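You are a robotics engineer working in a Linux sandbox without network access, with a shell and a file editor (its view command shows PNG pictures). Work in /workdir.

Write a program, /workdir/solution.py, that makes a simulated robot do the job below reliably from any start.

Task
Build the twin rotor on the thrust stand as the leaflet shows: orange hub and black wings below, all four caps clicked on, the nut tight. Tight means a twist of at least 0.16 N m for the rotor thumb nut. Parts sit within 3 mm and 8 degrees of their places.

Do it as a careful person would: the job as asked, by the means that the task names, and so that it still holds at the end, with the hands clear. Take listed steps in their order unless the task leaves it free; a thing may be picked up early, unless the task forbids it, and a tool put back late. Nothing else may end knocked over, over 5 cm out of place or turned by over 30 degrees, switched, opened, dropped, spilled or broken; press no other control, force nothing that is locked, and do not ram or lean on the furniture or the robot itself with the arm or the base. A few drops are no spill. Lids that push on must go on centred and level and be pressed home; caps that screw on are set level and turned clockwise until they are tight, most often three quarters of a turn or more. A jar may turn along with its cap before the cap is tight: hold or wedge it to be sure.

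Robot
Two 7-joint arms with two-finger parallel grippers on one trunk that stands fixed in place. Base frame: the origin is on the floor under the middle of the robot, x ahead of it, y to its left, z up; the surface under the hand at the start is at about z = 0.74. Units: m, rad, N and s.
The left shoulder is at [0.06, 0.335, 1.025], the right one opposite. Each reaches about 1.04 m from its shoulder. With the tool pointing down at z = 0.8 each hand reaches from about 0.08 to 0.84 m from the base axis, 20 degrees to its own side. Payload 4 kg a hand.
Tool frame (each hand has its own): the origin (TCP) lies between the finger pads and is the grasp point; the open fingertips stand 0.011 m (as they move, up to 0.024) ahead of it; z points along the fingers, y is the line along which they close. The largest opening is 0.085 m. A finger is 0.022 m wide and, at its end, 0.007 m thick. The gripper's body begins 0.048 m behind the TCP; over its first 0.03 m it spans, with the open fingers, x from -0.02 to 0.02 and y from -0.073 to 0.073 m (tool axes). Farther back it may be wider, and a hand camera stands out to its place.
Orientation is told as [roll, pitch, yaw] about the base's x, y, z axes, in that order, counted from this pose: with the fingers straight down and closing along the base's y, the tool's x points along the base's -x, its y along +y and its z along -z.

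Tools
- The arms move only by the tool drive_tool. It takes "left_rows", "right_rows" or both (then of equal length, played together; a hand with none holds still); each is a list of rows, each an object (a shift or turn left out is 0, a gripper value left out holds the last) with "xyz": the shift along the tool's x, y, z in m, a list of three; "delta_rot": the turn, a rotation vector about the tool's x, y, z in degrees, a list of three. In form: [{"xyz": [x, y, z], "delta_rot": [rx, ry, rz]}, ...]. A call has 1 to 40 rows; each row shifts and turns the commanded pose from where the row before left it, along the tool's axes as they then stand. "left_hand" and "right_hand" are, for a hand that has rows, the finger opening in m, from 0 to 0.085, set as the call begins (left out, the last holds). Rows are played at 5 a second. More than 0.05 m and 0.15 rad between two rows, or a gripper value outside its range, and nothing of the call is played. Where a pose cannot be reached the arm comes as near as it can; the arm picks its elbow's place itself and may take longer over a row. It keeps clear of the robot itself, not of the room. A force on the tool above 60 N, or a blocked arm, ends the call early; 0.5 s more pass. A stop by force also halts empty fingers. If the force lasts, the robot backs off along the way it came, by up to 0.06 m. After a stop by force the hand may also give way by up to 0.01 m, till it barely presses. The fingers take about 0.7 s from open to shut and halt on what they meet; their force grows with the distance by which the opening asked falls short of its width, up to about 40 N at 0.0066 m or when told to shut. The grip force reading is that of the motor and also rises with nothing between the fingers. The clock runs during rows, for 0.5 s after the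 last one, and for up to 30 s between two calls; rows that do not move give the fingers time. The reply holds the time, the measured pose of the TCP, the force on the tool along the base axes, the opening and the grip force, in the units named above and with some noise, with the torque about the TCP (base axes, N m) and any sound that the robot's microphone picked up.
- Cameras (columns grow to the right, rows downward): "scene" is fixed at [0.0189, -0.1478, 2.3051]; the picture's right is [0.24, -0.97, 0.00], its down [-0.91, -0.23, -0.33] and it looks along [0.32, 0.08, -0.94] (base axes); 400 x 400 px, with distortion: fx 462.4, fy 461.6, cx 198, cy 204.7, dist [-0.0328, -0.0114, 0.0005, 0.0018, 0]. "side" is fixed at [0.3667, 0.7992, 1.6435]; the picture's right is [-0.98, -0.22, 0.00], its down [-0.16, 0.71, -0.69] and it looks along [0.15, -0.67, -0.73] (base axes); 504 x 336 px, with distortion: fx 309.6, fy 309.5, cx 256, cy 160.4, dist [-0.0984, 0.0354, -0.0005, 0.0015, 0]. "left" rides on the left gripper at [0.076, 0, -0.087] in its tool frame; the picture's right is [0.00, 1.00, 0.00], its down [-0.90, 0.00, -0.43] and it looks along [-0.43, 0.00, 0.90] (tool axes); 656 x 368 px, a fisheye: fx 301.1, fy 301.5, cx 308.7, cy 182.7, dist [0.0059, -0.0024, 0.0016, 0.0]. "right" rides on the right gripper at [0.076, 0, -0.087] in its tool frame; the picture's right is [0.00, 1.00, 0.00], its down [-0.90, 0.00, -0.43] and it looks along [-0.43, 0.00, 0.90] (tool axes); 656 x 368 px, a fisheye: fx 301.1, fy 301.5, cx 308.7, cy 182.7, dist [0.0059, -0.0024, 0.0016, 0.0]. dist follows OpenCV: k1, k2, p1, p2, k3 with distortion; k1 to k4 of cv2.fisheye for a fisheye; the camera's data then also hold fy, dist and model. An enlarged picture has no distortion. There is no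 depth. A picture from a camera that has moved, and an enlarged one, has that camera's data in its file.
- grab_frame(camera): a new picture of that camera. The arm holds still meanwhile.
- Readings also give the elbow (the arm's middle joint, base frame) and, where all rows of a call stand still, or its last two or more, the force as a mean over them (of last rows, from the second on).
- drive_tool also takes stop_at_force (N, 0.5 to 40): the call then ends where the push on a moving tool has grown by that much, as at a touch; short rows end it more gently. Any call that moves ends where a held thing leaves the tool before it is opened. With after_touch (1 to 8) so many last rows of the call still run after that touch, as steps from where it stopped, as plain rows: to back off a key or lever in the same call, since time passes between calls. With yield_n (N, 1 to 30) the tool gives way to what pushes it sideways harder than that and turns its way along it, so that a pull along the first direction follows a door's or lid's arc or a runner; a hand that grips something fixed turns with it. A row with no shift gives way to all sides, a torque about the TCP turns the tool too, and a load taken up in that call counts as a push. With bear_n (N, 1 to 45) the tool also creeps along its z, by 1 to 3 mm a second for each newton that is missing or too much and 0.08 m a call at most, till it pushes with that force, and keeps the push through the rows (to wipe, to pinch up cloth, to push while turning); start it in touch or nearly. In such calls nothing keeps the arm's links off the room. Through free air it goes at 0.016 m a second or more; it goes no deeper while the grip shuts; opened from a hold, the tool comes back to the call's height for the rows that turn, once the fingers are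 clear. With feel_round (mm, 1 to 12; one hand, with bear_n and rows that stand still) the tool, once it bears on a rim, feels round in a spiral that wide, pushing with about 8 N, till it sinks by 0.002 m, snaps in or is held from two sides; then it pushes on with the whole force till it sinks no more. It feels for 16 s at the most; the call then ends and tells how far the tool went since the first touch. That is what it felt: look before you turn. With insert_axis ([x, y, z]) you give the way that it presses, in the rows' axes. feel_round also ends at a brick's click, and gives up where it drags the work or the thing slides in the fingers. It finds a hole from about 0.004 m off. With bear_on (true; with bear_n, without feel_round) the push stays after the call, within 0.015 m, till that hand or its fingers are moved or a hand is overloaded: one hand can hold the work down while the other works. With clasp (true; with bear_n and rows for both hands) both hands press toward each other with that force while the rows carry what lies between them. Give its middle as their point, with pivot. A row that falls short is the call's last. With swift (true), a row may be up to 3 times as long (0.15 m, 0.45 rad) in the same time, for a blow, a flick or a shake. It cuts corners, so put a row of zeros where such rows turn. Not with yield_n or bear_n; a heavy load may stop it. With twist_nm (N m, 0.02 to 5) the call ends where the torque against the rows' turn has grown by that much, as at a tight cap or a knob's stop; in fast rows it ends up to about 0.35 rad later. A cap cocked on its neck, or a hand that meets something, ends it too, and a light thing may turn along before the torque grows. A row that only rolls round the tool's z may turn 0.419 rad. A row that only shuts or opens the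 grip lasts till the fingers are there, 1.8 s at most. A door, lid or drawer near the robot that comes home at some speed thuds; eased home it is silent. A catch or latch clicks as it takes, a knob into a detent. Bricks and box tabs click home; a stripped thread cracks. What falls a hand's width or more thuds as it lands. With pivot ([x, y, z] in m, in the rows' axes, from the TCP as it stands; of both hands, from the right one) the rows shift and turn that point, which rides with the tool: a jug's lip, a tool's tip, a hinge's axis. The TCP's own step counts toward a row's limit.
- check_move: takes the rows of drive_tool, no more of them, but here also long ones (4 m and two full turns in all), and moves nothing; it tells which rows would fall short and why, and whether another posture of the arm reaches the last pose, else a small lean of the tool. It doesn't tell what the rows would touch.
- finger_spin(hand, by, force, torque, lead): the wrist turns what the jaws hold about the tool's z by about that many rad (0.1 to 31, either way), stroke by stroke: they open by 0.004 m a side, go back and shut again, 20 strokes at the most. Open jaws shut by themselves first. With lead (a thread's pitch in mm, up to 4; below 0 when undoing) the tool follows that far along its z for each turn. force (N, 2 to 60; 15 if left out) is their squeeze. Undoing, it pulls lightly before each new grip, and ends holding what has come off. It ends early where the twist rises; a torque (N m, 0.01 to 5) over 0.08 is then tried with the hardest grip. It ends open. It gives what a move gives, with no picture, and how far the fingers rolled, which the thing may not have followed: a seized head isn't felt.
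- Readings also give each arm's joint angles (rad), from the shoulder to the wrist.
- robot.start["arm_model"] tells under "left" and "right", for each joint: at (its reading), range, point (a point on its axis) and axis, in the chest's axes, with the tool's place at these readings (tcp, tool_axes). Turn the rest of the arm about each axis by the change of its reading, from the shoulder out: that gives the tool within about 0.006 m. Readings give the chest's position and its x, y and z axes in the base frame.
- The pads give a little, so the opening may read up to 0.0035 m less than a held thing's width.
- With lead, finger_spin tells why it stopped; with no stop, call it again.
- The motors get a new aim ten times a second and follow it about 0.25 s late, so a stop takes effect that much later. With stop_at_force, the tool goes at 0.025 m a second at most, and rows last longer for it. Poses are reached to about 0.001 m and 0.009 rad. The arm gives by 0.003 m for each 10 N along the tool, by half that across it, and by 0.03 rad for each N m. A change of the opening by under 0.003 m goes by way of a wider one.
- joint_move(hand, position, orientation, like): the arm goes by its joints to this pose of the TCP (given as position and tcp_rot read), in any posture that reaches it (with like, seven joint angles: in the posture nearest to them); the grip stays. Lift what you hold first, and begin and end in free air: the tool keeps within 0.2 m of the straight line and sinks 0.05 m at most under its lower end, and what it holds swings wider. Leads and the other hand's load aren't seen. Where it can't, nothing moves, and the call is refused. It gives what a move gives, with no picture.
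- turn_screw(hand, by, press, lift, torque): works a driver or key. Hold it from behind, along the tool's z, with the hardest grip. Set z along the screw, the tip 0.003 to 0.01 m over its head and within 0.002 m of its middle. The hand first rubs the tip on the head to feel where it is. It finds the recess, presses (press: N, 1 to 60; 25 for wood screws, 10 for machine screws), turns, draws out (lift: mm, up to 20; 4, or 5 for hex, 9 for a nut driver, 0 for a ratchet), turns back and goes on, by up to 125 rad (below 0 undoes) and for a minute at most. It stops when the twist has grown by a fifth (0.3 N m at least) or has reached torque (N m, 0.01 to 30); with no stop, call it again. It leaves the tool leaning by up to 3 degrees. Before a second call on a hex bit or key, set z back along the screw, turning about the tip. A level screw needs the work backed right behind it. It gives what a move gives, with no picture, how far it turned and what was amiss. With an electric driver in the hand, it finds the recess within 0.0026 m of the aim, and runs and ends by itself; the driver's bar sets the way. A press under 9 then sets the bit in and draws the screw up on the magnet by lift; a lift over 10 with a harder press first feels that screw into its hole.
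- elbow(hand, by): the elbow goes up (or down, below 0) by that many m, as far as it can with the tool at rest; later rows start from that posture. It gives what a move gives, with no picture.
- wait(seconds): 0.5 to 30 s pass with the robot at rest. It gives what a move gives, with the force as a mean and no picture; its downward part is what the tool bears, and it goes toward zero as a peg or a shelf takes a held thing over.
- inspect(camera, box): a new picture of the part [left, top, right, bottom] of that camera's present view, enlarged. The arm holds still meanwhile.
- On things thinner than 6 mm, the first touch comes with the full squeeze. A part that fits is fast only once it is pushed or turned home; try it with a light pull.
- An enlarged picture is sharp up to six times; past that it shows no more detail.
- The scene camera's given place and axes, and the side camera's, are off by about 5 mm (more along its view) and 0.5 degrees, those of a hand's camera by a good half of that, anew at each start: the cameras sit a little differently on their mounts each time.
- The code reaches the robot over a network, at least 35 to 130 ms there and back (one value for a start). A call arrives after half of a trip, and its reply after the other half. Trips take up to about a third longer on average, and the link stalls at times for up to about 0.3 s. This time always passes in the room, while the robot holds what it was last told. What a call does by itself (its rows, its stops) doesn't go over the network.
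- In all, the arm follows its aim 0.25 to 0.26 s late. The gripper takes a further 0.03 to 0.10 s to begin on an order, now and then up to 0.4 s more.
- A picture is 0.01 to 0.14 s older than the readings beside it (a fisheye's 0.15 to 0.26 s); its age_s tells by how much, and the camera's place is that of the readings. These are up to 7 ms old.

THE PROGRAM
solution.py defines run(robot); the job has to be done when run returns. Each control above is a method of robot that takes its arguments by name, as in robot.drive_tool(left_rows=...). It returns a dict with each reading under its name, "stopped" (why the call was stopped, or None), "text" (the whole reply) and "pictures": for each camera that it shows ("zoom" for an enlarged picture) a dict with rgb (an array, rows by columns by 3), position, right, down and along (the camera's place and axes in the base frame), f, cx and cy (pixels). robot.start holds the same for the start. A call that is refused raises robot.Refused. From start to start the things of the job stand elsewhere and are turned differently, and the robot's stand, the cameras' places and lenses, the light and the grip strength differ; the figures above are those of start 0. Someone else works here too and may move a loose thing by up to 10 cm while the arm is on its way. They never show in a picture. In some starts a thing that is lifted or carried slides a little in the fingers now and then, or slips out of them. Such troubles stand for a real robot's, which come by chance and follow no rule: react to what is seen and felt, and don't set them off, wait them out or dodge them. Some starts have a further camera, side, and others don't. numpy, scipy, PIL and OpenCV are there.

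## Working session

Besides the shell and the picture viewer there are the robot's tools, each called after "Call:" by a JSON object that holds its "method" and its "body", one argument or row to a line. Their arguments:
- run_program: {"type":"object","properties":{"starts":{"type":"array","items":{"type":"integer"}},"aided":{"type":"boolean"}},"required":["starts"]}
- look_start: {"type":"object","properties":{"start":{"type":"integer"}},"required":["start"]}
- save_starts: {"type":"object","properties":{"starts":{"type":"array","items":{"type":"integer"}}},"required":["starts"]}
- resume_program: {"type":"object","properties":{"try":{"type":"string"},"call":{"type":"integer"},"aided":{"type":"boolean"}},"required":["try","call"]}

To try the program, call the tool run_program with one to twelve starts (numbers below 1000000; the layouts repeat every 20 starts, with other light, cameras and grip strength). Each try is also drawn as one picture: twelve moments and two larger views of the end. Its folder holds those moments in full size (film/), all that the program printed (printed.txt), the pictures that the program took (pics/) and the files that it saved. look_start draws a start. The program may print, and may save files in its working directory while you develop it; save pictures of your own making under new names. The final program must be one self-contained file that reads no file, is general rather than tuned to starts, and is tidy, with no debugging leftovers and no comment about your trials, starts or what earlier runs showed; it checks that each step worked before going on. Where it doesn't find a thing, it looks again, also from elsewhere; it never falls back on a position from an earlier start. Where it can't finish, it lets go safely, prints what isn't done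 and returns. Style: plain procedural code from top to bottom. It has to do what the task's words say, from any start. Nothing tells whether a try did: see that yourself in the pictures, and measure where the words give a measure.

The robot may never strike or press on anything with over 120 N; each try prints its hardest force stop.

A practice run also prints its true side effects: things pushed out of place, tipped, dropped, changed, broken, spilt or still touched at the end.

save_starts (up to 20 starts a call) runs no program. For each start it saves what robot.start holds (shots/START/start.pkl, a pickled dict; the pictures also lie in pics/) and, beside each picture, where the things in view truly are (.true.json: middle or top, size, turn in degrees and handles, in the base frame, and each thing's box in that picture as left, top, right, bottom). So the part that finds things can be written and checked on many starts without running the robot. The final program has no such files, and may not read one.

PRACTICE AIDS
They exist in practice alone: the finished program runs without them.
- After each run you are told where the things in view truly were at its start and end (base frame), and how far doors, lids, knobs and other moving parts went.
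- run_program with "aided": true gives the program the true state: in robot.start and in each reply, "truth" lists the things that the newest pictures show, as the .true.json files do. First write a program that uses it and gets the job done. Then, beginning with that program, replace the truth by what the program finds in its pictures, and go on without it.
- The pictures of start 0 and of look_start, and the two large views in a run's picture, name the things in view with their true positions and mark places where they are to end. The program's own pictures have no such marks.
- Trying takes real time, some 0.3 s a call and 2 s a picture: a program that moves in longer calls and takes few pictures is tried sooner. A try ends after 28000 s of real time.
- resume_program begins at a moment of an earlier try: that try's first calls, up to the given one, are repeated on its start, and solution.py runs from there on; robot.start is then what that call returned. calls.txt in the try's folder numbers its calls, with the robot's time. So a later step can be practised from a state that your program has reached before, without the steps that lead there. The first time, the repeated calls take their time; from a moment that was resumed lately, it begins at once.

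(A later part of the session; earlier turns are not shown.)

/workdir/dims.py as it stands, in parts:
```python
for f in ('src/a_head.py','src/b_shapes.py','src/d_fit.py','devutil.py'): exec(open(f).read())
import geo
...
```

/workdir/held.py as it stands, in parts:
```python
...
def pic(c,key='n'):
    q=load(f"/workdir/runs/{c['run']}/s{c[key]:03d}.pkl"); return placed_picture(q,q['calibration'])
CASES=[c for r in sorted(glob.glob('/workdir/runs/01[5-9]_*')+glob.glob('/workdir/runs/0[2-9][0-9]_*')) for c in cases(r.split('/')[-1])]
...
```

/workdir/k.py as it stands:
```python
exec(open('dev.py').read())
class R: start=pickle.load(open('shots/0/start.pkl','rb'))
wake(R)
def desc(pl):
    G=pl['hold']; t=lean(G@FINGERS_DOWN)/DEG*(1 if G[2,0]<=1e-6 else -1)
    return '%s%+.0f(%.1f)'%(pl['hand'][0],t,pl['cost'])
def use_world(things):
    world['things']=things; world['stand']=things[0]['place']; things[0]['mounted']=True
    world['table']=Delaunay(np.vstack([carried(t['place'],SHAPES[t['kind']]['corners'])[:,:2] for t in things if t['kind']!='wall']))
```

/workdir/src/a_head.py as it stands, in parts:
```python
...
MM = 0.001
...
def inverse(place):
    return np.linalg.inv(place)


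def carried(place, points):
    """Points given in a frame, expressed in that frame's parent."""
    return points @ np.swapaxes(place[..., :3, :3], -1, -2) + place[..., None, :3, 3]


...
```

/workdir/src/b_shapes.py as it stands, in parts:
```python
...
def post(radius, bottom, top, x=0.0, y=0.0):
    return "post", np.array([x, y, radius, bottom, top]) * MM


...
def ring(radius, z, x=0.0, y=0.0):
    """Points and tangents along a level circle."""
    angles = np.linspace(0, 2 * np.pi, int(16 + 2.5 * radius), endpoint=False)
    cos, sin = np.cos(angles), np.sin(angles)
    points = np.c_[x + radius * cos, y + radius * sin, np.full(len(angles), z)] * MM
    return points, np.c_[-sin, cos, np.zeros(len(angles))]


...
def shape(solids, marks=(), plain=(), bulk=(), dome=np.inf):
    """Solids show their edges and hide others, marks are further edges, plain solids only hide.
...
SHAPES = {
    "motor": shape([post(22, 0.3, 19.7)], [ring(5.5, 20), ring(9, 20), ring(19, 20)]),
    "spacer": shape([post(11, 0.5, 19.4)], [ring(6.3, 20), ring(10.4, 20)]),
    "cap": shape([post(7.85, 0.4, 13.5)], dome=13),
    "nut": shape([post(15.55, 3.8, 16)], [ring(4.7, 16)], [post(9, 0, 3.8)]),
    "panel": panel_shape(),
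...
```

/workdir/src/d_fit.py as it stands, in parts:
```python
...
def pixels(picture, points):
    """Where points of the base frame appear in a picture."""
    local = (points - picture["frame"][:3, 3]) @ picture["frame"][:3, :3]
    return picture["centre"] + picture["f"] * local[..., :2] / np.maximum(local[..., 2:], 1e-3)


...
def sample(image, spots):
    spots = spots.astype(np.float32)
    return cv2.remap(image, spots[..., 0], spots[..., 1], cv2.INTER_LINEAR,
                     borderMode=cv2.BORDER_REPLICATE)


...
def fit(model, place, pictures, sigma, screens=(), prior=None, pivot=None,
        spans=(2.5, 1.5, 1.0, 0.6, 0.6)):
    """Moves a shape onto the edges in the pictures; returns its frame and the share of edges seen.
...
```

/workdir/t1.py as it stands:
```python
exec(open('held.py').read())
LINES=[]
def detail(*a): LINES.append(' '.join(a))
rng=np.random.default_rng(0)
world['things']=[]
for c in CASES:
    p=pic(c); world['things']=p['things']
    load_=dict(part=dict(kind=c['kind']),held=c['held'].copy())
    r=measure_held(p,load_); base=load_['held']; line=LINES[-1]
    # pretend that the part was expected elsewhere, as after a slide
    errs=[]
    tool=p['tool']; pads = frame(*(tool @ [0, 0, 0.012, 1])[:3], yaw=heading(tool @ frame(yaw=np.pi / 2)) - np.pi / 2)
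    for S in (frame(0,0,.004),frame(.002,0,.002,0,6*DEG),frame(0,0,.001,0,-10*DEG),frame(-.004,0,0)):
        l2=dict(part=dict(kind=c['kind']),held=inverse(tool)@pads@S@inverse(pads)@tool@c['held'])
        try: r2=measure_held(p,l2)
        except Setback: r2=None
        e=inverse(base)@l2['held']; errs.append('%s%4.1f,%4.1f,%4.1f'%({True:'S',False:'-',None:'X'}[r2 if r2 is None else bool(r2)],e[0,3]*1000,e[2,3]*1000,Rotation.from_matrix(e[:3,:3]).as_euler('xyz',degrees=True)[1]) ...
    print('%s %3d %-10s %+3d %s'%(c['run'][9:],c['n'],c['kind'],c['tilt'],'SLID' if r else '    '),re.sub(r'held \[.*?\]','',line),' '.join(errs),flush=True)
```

```bash
cd /workdir && sed -i 's/line=LINES\[-1\]/ln=LINES[-1]/; s/,line),/,ln),/' t1.py && time python t1.py
```

```text
0  22 motor      +38          0.91 slid [-0.4 0.0 0.2 | 0.0 -0.8 -0.0] 0.96 shift 0.28 S 2.7, 3.5,-10.0 --0.0, 1.5,-5.9 S-0.7,-0.1,-0.2 S 1.4, 0.4,-1.1
0  25 orange hub -38          0.89 slid [-0.2 0.2 -0.3 | 0.1 -0.2 -0.1] 0.88 shift 0.06 S 0.0,-0.2,-0.2 S 0.0,-0.2,-0.2 S 0.0,-0.2,-0.2 S 0.0,-0.2,-0.2
0  31 black wing +15          0.98 slid [-0.3 -0.0 0.1 | -0.0 0.5 -0.2] 0.99 shift 0.09 S-0.1, 0.1, 0.4 S-0.9,-0.6,-0.7 S-0.2, 0.0, 0.5 S 1.3, 1.1,-0.1
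0  35 black wing +15          0.99 slid [-0.1 -0.0 0.5 | -0.0 0.2 -0.1] 0.99 shift 0.09 S 0.4, 0.5, 0.1 S-0.1, 0.1, 0.2 S 0.1, 0.3, 0.3 S 1.2, 1.1, 0.1
0  38 cap        -25          0.94 slid [-0.1 0.0 0.1 | 0.0 0.5 -0.0] 0.94 shift 0.04 S-0.4, 2.2,-1.2 S 0.0,-1.2, 2.4 S 2.2, 0.2,-10.4 S-0.4, 3.0,-2.3
0  41 cap        +25          1.00 slid [-0.2 0.1 0.2 | 0.0 1.1 0.0] 1.00 shift 0.06 S 0.3, 0.3, 0.5 S 0.2, 0.1,-1.7 S-1.9,-0.7, 5.9 S 1.7, 1.0, 2.2
0  44 spacer     -38          0.85 slid [0.0 0.0 0.5 | 0.0 0.5 0.0] 0.85 shift 0.04 --0.2, 3.9,-0.0 S-2.0, 0.8, 6.0 - 3.4, 0.7,-10.0 S-0.0, 0.4, 0.1
0  47 motor      +38          0.91 slid [-0.0 -0.0 0.5 | 0.0 -0.9 -0.0] 0.94 shift 0.32 S 3.2, 2.3,-11.9 - 0.2, 1.6,-6.0 S-0.4,-0.0, 0.0 S 1.3, 0.4,-1.0
0  50 blue hub   -15          0.86 slid [0.7 -0.0 -0.6 | 0.0 -0.3 0.1] 0.88 shift 0.18 S 0.4,-0.4,-0.2 S 0.5,-0.7,-0.3 S 0.5,-0.7,-0.3 S-0.0, 0.2,-0.0
0  54 white wing -15          0.84 slid [-0.5 0.0 2.1 | 0.0 1.0 -0.0] 0.90 shift 0.21 S-0.6, 2.4, 1.1 S-0.6, 1.6, 3.2 S-0.4, 1.7, 0.3 S-0.6, 2.2, 0.6
0  58 white wing -25          0.85 slid [0.3 0.3 2.9 | 0.0 1.5 -0.7] 0.86 shift 0.38 S 0.6, 3.4, 1.2 S 0.4, 2.6, 0.5 S 0.1, 4.3, 3.4 S 0.6, 3.8, 2.0
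0  61 cap        -15          1.00 slid [0.1 0.0 0.4 | -0.0 0.1 -0.0] 1.00 shift 0.06 S-0.4, 1.5,-1.4 S 0.2,-1.3, 3.4 S 3.2,-0.6,-13.5 S-0.8, 3.1,-3.6
0  64 cap         +0          1.00 slid [0.0 0.0 0.5 | 0.0 -0.0 0.0] 0.97 shift 0.09 S 0.4, 0.8, 0.6 S 0.2,-0.2,-5.2 S 0.2, 1.2, 4.7 S 0.9, 2.1, 4.8
0  77 cap         +0          0.97 slid [-0.4 0.0 0.2 | 0.0 0.5 0.0] 0.97 shift 0.11 S 0.1, 0.5, 1.1 S-0.1,-0.5,-5.1 S-0.1, 0.8, 5.2 S 0.8, 2.0, 5.2
0  80 panel      -15          0.90 slid [-0.1 0.0 0.3 | 0.0 -0.2 0.3] 0.88 shift 0.09 S 0.0, 0.2,-0.2 S 0.0, 0.2,-0.1 S 0.0, 0.2,-0.3 S-0.1, 0.2, 0.2
0  83 nut         +0          0.97 slid [-0.0 0.1 0.1 | -0.0 -0.3 0.0] 0.97 shift 0.02 S 0.3, 0.2,-0.4 S 0.1, 0.0,-0.3 S-0.2,-0.2, 0.1 S 0.9, 0.9,-1.0
1  22 motor      +38          0.94 slid [0.3 -0.2 -0.4 | -0.1 -0.6 0.0] 0.92 shift 0.13 S 2.5, 2.8,-10.6 --0.3, 1.9,-6.0 S-0.3,-0.2, 0.2 - 3.9, 0.5, 0.0
1  25 orange hub -38 SLID     0.63 slid [0.6 0.3 -0.7 | 0.2 1.2 3.9] 0.88 shift 0.60 S-0.0, 0.0, 0.0 S-0.0, 0.0, 0.0 S 0.0, 0.0,-0.0 S-0.0,-0.0,-0.0
1  30 black wing +15          0.92 slid [-0.4 0.0 -0.2 | -0.0 0.5 -0.3] 0.95 shift 0.09 S 0.8, 0.6,-0.2 S-0.7,-0.4, 0.3 S-0.4,-0.2, 0.5 S 1.5, 1.1,-0.2
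1  34 black wing +15 SLID     0.67 slid [-0.5 -0.1 0.4 | -0.0 3.7 -0.1] 0.99 shift 0.92 S 0.2, 0.3,-0.0 S-1.1,-1.0,-0.6 S-0.1, 0.0, 0.2 S 0.8, 0.8,-0.0
1  37 cap        +25          1.00 slid [-0.2 -0.1 0.3 | -0.1 0.5 -0.0] 1.00 shift 0.09 S 0.5, 0.4,-0.3 S 0.4, 0.3,-2.6 S-2.2,-0.8, 6.4 S 2.9, 1.7,-2.1
1  40 cap        +25          1.00 slid [-1.1 0.1 -0.6 | 0.1 1.4 0.0] 1.00 shift 0.07 S-0.4,-0.2, 0.3 S-0.3,-0.3,-2.3 S-2.5,-1.1, 6.9 S 2.5, 1.4, 3.2
1  43 spacer     -50          0.96 slid [0.1 0.0 0.1 | 0.1 0.1 0.0] 0.97 shift 0.02 S 0.1, 0.3, 0.1 S 0.0, 0.3, 0.2 S 0.1, 0.2,-0.1 S-0.0, 0.0, 0.0
1  46 motor      +38          0.82 slid [-0.3 -0.0 -0.2 | 0.0 -0.8 -0.0] 0.90 shift 0.21 S 2.5, 2.4,-10.8 - 0.0, 1.9,-6.0 S-0.4,-0.2,-0.6 S 0.8, 0.2,-1.1
1  49 blue hub    +0          0.87 slid [0.4 -0.2 0.5 | 0.1 -0.2 6.1] 0.82 shift 0.08 S 0.3, 0.5,-0.2 S 0.4, 0.0,-1.3 S 0.3, 0.4,-0.1 S 0.3, 0.5,-0.1
1  53 white wing  +0          0.92 slid [0.8 0.1 1.4 | 0.0 0.7 0.1] 0.98 shift 0.21 S 1.2, 1.6, 0.5 S 0.8, 1.2, 0.6 S 0.8, 1.2, 0.8 S 1.6, 2.0, 0.4
1  79 white wing +15          0.98 slid [0.5 -0.1 -0.0 | -0.1 -0.4 -0.4] 0.98 shift 0.10 S 0.6, 0.2,-0.4 S 0.2,-0.1,-0.4 S 0.4, 0.1,-0.3 S 2.4, 1.7, 0.3
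1  83 white wing -15 SLID     0.69 slid [-1.2 0.1 0.3 | -0.0 2.9 -0.3] 0.90 shift 0.56 S-0.3, 2.1,-1.2 S-0.1, 0.4, 0.9 S 3.8,-2.9,-12.8 S-0.3, 2.0,-1.7
1  86 cap        +15          0.97 slid [0.0 -0.2 0.5 | -0.1 0.4 0.0] 1.00 shift 0.18 S-1.9,11.8, 0.8 S 0.9, 0.6,-4.7 S-1.5,-0.3, 7.8 S 0.5,10.0, 3.3
1  89 cap        +25          1.00 slid [-0.6 -0.0 -0.5 | -0.0 0.5 -0.0] 1.00 shift 0.10 S 0.1, 0.1, 0.3 S-0.2,-0.5,-3.0 S-2.3,-0.8, 7.9 S 2.7, 2.3, 2.8
1 102 cap        -15          1.00 slid [0.0 0.2 -0.6 | 0.1 -0.7 0.0] 0.97 shift 0.14 S-0.2, 1.0,-2.4 S 0.4,-2.0, 2.4 S 3.4,-1.4,-14.2 S-0.6, 2.4,-4.3
1 105 panel      -15          0.97 slid [0.2 0.3 -0.5 | 0.1 -0.3 -0.1] 0.98 shift 0.09 S 0.1,-0.3,-0.2 S 0.1,-0.3,-0.2 S 0.1,-0.4,-0.3 S 0.1,-0.4,-0.3
1 108 nut         +0          0.95 slid [0.0 0.0 -0.5 | 0.0 0.0 -0.0] 0.94 shift 0.06 S 0.1, 0.1,-0.0 S-0.2,-0.3,-0.0 S-0.3,-0.5, 0.3 S 0.5, 0.4,-0.6
19  22 motor      +38          0.81 slid [-0.9 0.1 0.0 | 0.0 -0.7 -0.0] 0.95 shift 0.25 S-0.7,-0.2,-0.7 S-1.0,-0.2,-0.7 S-1.3,-0.3,-0.0 S 0.5, 0.1,-1.0
19  25 orange hub +38          0.86 slid [-0.1 -0.0 0.1 | 0.0 -0.4 -0.0] 0.88 shift 0.16 S-0.0,-0.0,-0.4 S-0.1,-0.1,-0.4 S-0.1,-0.0,-0.3 S 0.1, 0.0,-0.4
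19  29 black wing +15          0.97 slid [0.1 -0.0 -0.3 | -0.0 0.5 0.1] 1.00 shift 0.16 S 0.1, 0.1, 0.4 S-1.3,-0.9,-0.1 S-0.1,-0.1, 0.5 S 0.8, 0.6, 0.4
19  33 black wing +15          0.97 slid [-0.6 0.0 -0.6 | 0.0 0.6 -0.1] 0.97 shift 0.21 S-0.6,-0.4, 0.6 S-0.9,-0.6, 0.6 S-0.7,-0.5, 0.6 S 1.9, 1.6, 1.4
19  36 cap        +25          1.00 slid [-0.3 -0.0 -0.2 | -0.0 0.9 0.0] 1.00 shift 0.03 S 0.1, 0.1, 0.3 S 0.1,-0.1,-2.3 S-1.9,-0.7, 6.3 S 2.5, 1.9, 1.2
19  39 cap        +25          1.00 slid [-0.9 0.2 -0.2 | 0.1 0.1 -0.0] 1.00 shift 0.13 S 0.0, 0.1,-1.2 S-0.3,-0.2,-2.5 S-3.1,-1.2, 8.1 S 2.8, 1.6, 0.4
19  42 spacer     -38          0.94 slid [-0.1 -0.0 0.1 | -0.0 0.1 -0.0] 0.94 shift 0.01 - 0.3, 3.9, 0.0 S-1.1, 0.2, 3.5 - 3.4, 0.8,-10.0 S 0.0, 0.1,-0.1
19  45 motor      -38          0.97 slid [-0.1 -0.1 0.1 | -0.0 0.1 -0.0] 0.97 shift 0.01 S-0.0, 0.1, 0.1 S-0.2, 0.1, 0.8 - 3.1, 0.9,-10.0 S 0.9,-1.3,-2.2
19  48 blue hub    +0          0.83 slid [-1.1 0.1 0.2 | 0.1 0.6 0.0] 0.84 shift 0.26 S-0.6, 0.0, 0.6 S-0.7,-0.1, 0.6 S-0.7,-0.0, 0.6 S-0.6, 0.1, 0.6
19  52 white wing +15          0.78 slid [0.7 -0.1 -0.0 | -0.1 -0.7 0.3] 0.85 shift 0.17 S 1.0, 0.4,-0.6 S-0.1,-0.4,-0.8 S 1.2, 0.6,-0.1 S 3.3, 2.0,-0.5
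19  56 white wing -15          1.00 slid [-0.3 -0.2 0.1 | -0.0 0.9 0.3] 0.98 shift 0.12 S-0.6, 1.0, 1.5 S-1.3, 1.7, 4.1 S 2.4,-1.0,-9.9 S-0.5, 0.8, 1.3
19  59 cap         +0          0.97 slid [-0.4 0.1 0.2 | 0.1 0.3 0.0] 0.97 shift 0.12 S 0.1, 0.5, 0.9 S-0.1,-0.5,-5.1 S-0.1, 0.9, 5.1 S 0.6, 1.9, 4.8
19  62 cap        +38          1.00 slid [-0.8 0.1 0.2 | 0.1 1.8 0.0] 1.00 shift 0.18 S-0.2, 0.2, 1.3 S-0.9,-0.1, 0.9 S-2.0,-0.4, 4.0 S 3.4, 1.4,-1.2
19  65 panel      -15          0.78 slid [0.1 -0.1 0.6 | -0.1 1.0 -3.1] 0.96 shift 0.25 S 0.0, 0.5, 1.0 S 0.1, 0.4, 1.0 S 0.0, 0.4, 0.9 S-0.0, 0.5, 0.9
19  68 nut         +0          0.98 slid [0.0 0.2 0.0 | -0.1 -0.4 0.0] 0.97 shift 0.05 S 0.2, 0.2,-0.5 S 0.0,-0.0,-0.5 S-0.1,-0.1, 0.0 S 0.6, 0.6,-0.7
6  33 motor      +38          0.86 slid [0.1 -0.2 0.3 | -0.1 -1.1 -0.0] 0.90 shift 0.35 S 2.4, 3.5,-10.1 --0.1, 1.7,-6.0 S 0.1, 0.1,-1.0 S 1.3, 0.4,-1.2
6  36 orange hub -38          0.88 slid [-0.1 -0.0 -0.1 | 0.2 -0.2 -0.1] 0.91 shift 0.05 S 0.0,-0.1,-0.2 S 0.0,-0.1,-0.1 S 0.0,-0.1,-0.2 S 0.0,-0.1,-0.2
6  43 black wing +15          0.93 slid [-0.0 -0.2 -0.4 | -0.1 0.1 -0.6] 0.92 shift 0.08 S 0.7, 0.4,-0.3 S-0.5,-0.4, 0.0 S-0.2,-0.2, 0.2 S 1.4, 0.9,-0.2
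6  47 black wing +15          0.91 slid [-0.0 -0.2 0.6 | -0.2 0.0 -0.3] 0.95 shift 0.10 S 0.3, 0.4,-0.0 S-0.1, 0.1, 0.0 S 0.1, 0.3, 0.1 S 1.3, 1.1, 0.2
6  50 cap        +25          1.00 slid [-0.4 0.1 0.2 | 0.0 1.1 0.0] 0.98 shift 0.07 S 0.2, 0.2, 0.5 S 0.1, 0.1,-1.7 S-1.9,-0.7, 6.1 S 2.1, 1.3, 1.7
6  53 cap        +25          0.94 slid [-0.7 -0.3 -0.1 | -0.2 1.7 -0.0] 0.92 shift 0.09 S-0.0, 0.1, 0.7 S-0.4,-0.1,-2.2 S-2.8,-1.1, 7.6 S 3.6, 2.0,-2.2
6  56 spacer     -38          0.68 slid [-0.7 0.5 0.2 | 0.0 0.2 0.0] 0.93 shift 0.45 --0.1, 4.0,-0.0 S-1.7, 0.4, 3.5 S 0.9, 0.5,-4.3 S-0.5, 0.2,-0.0
6  59 motor      -38          0.99 slid [-0.2 0.4 -0.2 | 0.0 0.1 0.0] 0.99 shift 0.02 S-0.0,-0.1, 0.1 S-0.3,-0.1, 0.9 - 3.0, 1.0,-10.0 S 0.9,-2.5,-1.8
6  62 blue hub   -15          0.91 slid [-0.1 -0.0 0.0 | -0.0 -0.3 0.1] 0.92 shift 0.06 S-0.1, 0.3,-0.2 S-0.0, 0.1,-0.2 S 0.0, 0.1,-0.3 S-0.1, 0.3,-0.2
6  66 white wing -15          0.97 slid [0.0 0.3 -0.3 | 0.1 0.4 -0.4] 0.95 shift 0.07 S-0.2, 1.0,-0.2 S-1.4, 2.1, 4.4 S 3.6,-3.2,-12.4 S-1.7, 3.5, 2.9
6  70 white wing  +0          0.95 slid [0.7 -0.1 0.8 | 0.0 -0.1 0.2] 0.94 shift 0.09 S 0.8, 0.9,-0.2 S 0.6, 0.7,-0.2 S 0.6, 0.7, 0.0 S 1.3, 1.4,-0.4
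6  84 white wing  +0          0.92 slid [0.8 -0.3 0.9 | -0.1 -0.0 -0.1] 0.92 shift 0.12 S 0.9, 1.0,-0.1 S 0.6, 0.7,-0.1 S 0.7, 0.8, 0.0 S 1.4, 1.4,-0.2
6  98 white wing -25          0.86 slid [0.5 -0.0 2.3 | 0.0 0.4 0.2] 0.90 shift 0.24 S 0.7, 2.7, 0.5 S 0.6, 2.2,-0.0 S 0.3, 3.6, 2.2 S 0.7, 2.9, 0.8
6 101 cap        -15          1.00 slid [-0.2 0.0 0.3 | 0.0 0.4 -0.0] 1.00 shift 0.04 S-0.5, 1.6,-1.1 S 0.1,-1.4, 3.6 S-0.5, 1.9,-2.3 S-0.8, 3.1,-3.2
6 104 cap         +0          0.97 slid [-0.1 0.0 0.4 | 0.0 0.1 -0.0] 0.97 shift 0.07 S 0.3, 0.7, 0.9 S 0.1,-0.4,-5.4 S 0.2, 1.2, 5.0 S 0.9, 2.1, 5.0
6 108 panel      -25          0.95 slid [0.0 0.1 -0.2 | -0.0 -0.2 -0.0] 0.96 shift 0.05 S 0.0,-0.1,-0.2 S 0.0,-0.1,-0.1 S 0.1,-0.2,-0.3 S 0.0,-0.1,-0.3
6 111 nut         +0          0.96 slid [0.3 -0.3 0.0 | -0.0 -0.1 0.0] 0.95 shift 0.04 S 0.3, 0.4,-0.2 S-0.0,-0.2,-0.1 S-0.1,-0.1, 0.3 S 0.7, 0.7,-0.5
real	1m46.793s
user	1m44.557s
sys	0m3.907s
```

```bash
cd /workdir && cp t1.py slidetest.py && cat > t2.py <<'EOF'
exec(open('held.py').read())
# brightness profile along the near flank, against height
import matplotlib
EOF
cat > t2.py <<'EOF'
exec(open('held.py').read())
for kind,r,top in (('motor',22,20),('cap',7.9,14)):
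    for c in CASES:
        if c['kind']==kind and c['tilt']>=15:
            p=pic(c); pl=p['tool']@c['held']; pl,_=fit(SHAPES[kind],pl,[p],[.3,.3,.3,.2,.2,0],spans=(1,.6))
            e=carried(inverse(pl),p['frame'][None,:3,3])[0]; a=np.arctan2(e[1],e[0])+np.linspace(-.3,.3,15)
            z=np.arange(2,top-1,.05)
            pts=np.stack(np.broadcast_arrays(r*np.cos(a)[None],r*np.sin(a)[None],z[:,None]),-1)*MM
            prof=sample(p['tones'],pixels(p,carried(pl,pts.reshape(-1,3))).reshape(len(z),-1,2)).mean(1).mean(1)
            g=ndimage.gaussian_filter1d(prof,3,order=1)*4
            print(kind,c['tilt'],'rise %.2f (%.3f) fall %.2f (%.3f)'%(z[g.argmax()],g.max(),z[g.argmin()],g.min()))
EOF
python t2.py
```

```text
motor 38.0 rise 8.00 (0.141) fall 12.05 (-0.140)
motor 38.0 rise 8.00 (0.143) fall 12.15 (-0.145)
motor 38.0 rise 7.60 (0.128) fall 11.70 (-0.129)
motor 38.0 rise 7.80 (0.115) fall 11.90 (-0.117)
motor 38.0 rise 8.10 (0.144) fall 12.05 (-0.147)
motor 38.0 rise 8.15 (0.141) fall 12.20 (-0.142)
cap 25.0 rise 10.65 (0.015) fall 9.40 (-0.019)
cap 25.0 rise 10.30 (0.054) fall 9.35 (-0.062)
cap 25.0 rise 10.70 (0.011) fall 9.35 (-0.013)
cap 15.0 rise 10.05 (0.045) fall 9.00 (-0.040)
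cap 25.0 rise 10.15 (0.039) fall 9.25 (-0.042)
cap 25.0 rise 10.40 (0.044) fall 9.30 (-0.049)
cap 25.0 rise 10.45 (0.074) fall 9.50 (-0.078)
cap 38.0 rise 10.30 (0.045) fall 9.45 (-0.064)
cap 25.0 rise 10.35 (0.064) fall 9.35 (-0.073)
cap 25.0 rise 10.60 (0.021) fall 9.35 (-0.025)
```

```bash
cd /workdir && python - <<'EOF'
def sub(path, old, new):
    s=open(path).read(); assert s.count(old)==1,(path,old,s.count(old)); open(path,'w').write(s.replace(old,new))
sub('src/b_shapes.py','''[ring(5.5, 20), ring(9, 20), ring(19, 20)]),''','''
                   [ring(5.5, 20), ring(9, 20), ring(19, 20), ring(22, 8), ring(22, 12)]),''')
sub('src/b_shapes.py','[post(22, 0.3, 19.7)], \n','[post(22, 0.3, 19.7)],\n')
sub('src/b_shapes.py','''shape([post(7.85, 0.4, 13.5)], dome=13)''','''shape([post(7.85, 0.4, 13.5)], [ring(7.85, 9.3), ring(7.85, 10.4)], dome=13)''')
EOF
sed -i 's/^for c in CASES:/for c in [c for c in CASES if len(sys.argv)<2 or c["kind"] in sys.argv[1:]]:/' slidetest.py; python slidetest.py cap motor
```

```text
0  22 motor      +38          0.91 slid [-0.4 0.0 0.1 | 0.1 -0.1 -0.0] 0.92 shift 0.04 S-0.3,-0.1,-0.0 S-0.5,-0.1, 0.1 S-0.4,-0.1, 0.1 S 0.6, 0.1,-0.3
0  38 cap        -25          0.97 slid [-0.1 0.0 0.4 | 0.0 0.2 -0.0] 0.97 shift 0.03 S-0.2, 1.4,-0.5 S 0.1,-1.6, 2.9 S 2.5,-0.7,-10.1 S-0.2, 1.7,-1.2
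0  41 cap        +25          0.97 slid [-0.0 0.0 0.2 | 0.0 0.3 0.0] 0.97 shift 0.04 S 0.3, 0.2, 0.2 S 1.0, 1.0,-9.7 S-0.5,-0.1, 1.4 S 1.8, 1.1,-0.3
0  47 motor      +38          0.92 slid [-0.2 -0.0 0.4 | 0.1 0.0 0.0] 0.94 shift 0.04 S-0.1, 0.0, 0.0 S-0.3,-0.0, 0.1 S-0.2, 0.0, 0.1 S 0.4, 0.2,-0.1
0  61 cap        -15          1.00 slid [-0.1 0.0 1.0 | -0.0 -0.8 0.0] 1.00 shift 0.07 S-0.4, 1.5,-1.1 S 0.1,-0.8, 2.5 S-0.4, 2.2,-3.1 S-0.6, 2.7,-3.1
0  64 cap         +0          0.96 slid [0.1 0.0 0.6 | 0.0 0.5 -0.0] 0.93 shift 0.07 S 0.4, 0.8, 0.4 S 0.1,-0.3,-5.0 S 0.1, 0.5, 1.2 S 0.9, 1.5, 0.6
0  77 cap         +0          0.98 slid [-0.4 -0.0 0.2 | 0.0 0.5 0.0] 0.98 shift 0.05 - 0.2, 3.9,-0.0 S-0.1,-0.6,-4.3 S-0.3,-0.0, 1.1 S 1.6, 3.0, 1.4
1  22 motor      +38          0.89 slid [0.3 -0.2 -0.4 | -0.0 0.2 -0.0] 0.90 shift 0.05 S 0.1, 0.0, 0.1 S-0.1,-0.0, 0.2 S 0.0, 0.0, 0.2 - 3.7, 0.8,-0.2
1  37 cap        +25          0.95 slid [-0.3 -0.2 0.2 | -0.0 0.8 -0.0] 0.97 shift 0.06 - 0.1, 3.9,-0.0 S-0.4, 2.5,-5.6 S-0.3, 0.4, 2.6 S 4.1,-5.6, 1.4
1  40 cap        +25          0.98 slid [-0.7 0.1 -0.4 | 0.1 0.5 0.0] 1.00 shift 0.05 - 0.0, 4.0, 0.0 S-0.5, 7.2,-9.3 S-1.2,-0.6, 1.6 S 2.7, 1.5, 2.8
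1  46 motor      +38          0.92 slid [-0.7 -0.1 -0.3 | 0.0 0.3 0.0] 0.91 shift 0.07 S-0.6,-0.2, 0.2 S-0.9,-0.2, 0.3 S-0.9,-0.2, 0.4 S 0.2,-0.0,-0.2
1  86 cap        +15          0.98 slid [-0.5 -0.2 0.2 | -0.1 2.8 0.0] 0.97 shift 0.21 S 1.1, 1.1,-2.2 S 1.4, 1.5,-12.0 S-0.7, 0.1, 3.4 S 2.5, 2.4,-1.9
1  89 cap        +25          0.95 slid [-0.6 0.0 -0.6 | -0.0 0.5 -0.0] 0.95 shift 0.08 S-0.1, 0.1, 1.0 S-1.1,-0.8,-0.1 S-0.2, 0.2, 2.2 S 2.4, 2.3, 3.3
1 102 cap        -15          0.98 slid [-0.0 0.3 -0.3 | 0.1 -1.1 0.0] 0.98 shift 0.19 S-0.1, 0.5,-1.7 S 0.4,-1.9, 2.3 S 3.3,-1.4,-13.6 S-0.4, 1.6,-3.5
19  22 motor      +38          0.87 slid [-1.1 0.0 -0.0 | 0.1 -0.1 -0.0] 0.87 shift 0.10 S-0.9,-0.3, 0.0 S-1.0,-0.3, 0.1 S-1.0,-0.3, 0.1 S-0.4,-0.1,-0.1
19  36 cap        +25          0.95 slid [-0.0 0.0 -0.1 | -0.0 0.1 -0.0] 0.95 shift 0.01 S-2.5,12.9, 6.5 --0.1, 2.0,-6.0 S-2.2, 0.7, 8.8 S 2.3, 1.8, 1.5
19  39 cap        +25          0.98 slid [-1.1 0.2 -0.3 | 0.1 0.3 -0.0] 0.95 shift 0.09 S-0.6,-0.3, 0.1 S-1.3,-0.7, 0.0 S-0.9,-0.2, 1.4 S 2.1, 1.9, 2.1
19  45 motor      -38          0.97 slid [-0.1 -0.1 0.1 | -0.0 0.1 -0.0] 0.97 shift 0.01 S-0.0, 0.1, 0.1 S-0.2, 0.1, 0.8 - 3.0, 0.9,-10.0 S 0.9,-1.3,-2.2
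19  59 cap         +0          0.93 slid [-0.4 0.1 0.2 | 0.1 0.3 0.0] 0.96 shift 0.06 S 0.1, 0.3, 0.3 S-0.0,-0.5,-4.3 S-0.3, 0.0, 1.1 S 0.4, 0.8, 0.4
19  62 cap        +38          0.98 slid [-0.5 0.1 0.4 | 0.1 1.2 0.0] 0.97 shift 0.12 S-0.1, 0.2, 1.0 S-0.9,-0.1, 0.9 S-0.8,-0.0, 1.8 S 2.5, 1.0,-0.0
6  33 motor      +38          0.88 slid [-0.7 -0.4 0.1 | 0.1 -0.2 0.0] 0.91 shift 0.08 S-0.4,-0.1,-0.1 S-0.7,-0.2,-0.1 S-0.6,-0.2,-0.1 S 2.4, 0.5,-1.1
6  50 cap        +25          0.97 slid [-0.3 0.1 0.2 | 0.1 0.8 0.0] 0.96 shift 0.06 S 0.0, 0.2, 0.7 S 0.6, 0.2,-4.9 S-0.5,-0.1, 1.3 S 1.4, 1.0, 0.4
6  53 cap        +25          0.89 slid [-0.4 -0.4 0.0 | -0.2 0.6 -0.0] 0.94 shift 0.04 S 0.0, 0.1, 0.4 S-0.8,-0.4, 0.1 S-1.2,-0.5, 2.7 S 2.6, 1.5,-0.8
6  59 motor      -38          0.99 slid [-0.2 0.4 -0.2 | 0.0 0.1 0.0] 0.99 shift 0.02 S-0.0,-0.1, 0.1 S-0.3,-0.1, 0.9 - 2.9, 1.0,-10.0 S 1.4,-2.8,-3.5
6 101 cap        -15          0.98 slid [-0.3 0.0 0.9 | 0.0 -0.5 0.0] 1.00 shift 0.07 S-0.5, 1.6,-1.0 S 0.1,-0.8, 2.6 S-0.5, 2.2,-2.8 S-0.7, 2.7,-2.8
6 104 cap         +0          0.96 slid [-0.0 0.0 0.5 | 0.0 0.5 -0.0] 0.95 shift 0.05 S 0.3, 0.6, 0.4 S 0.0,-0.4,-4.4 S-0.0, 0.3, 1.2 S 0.7, 1.2, 0.6
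```

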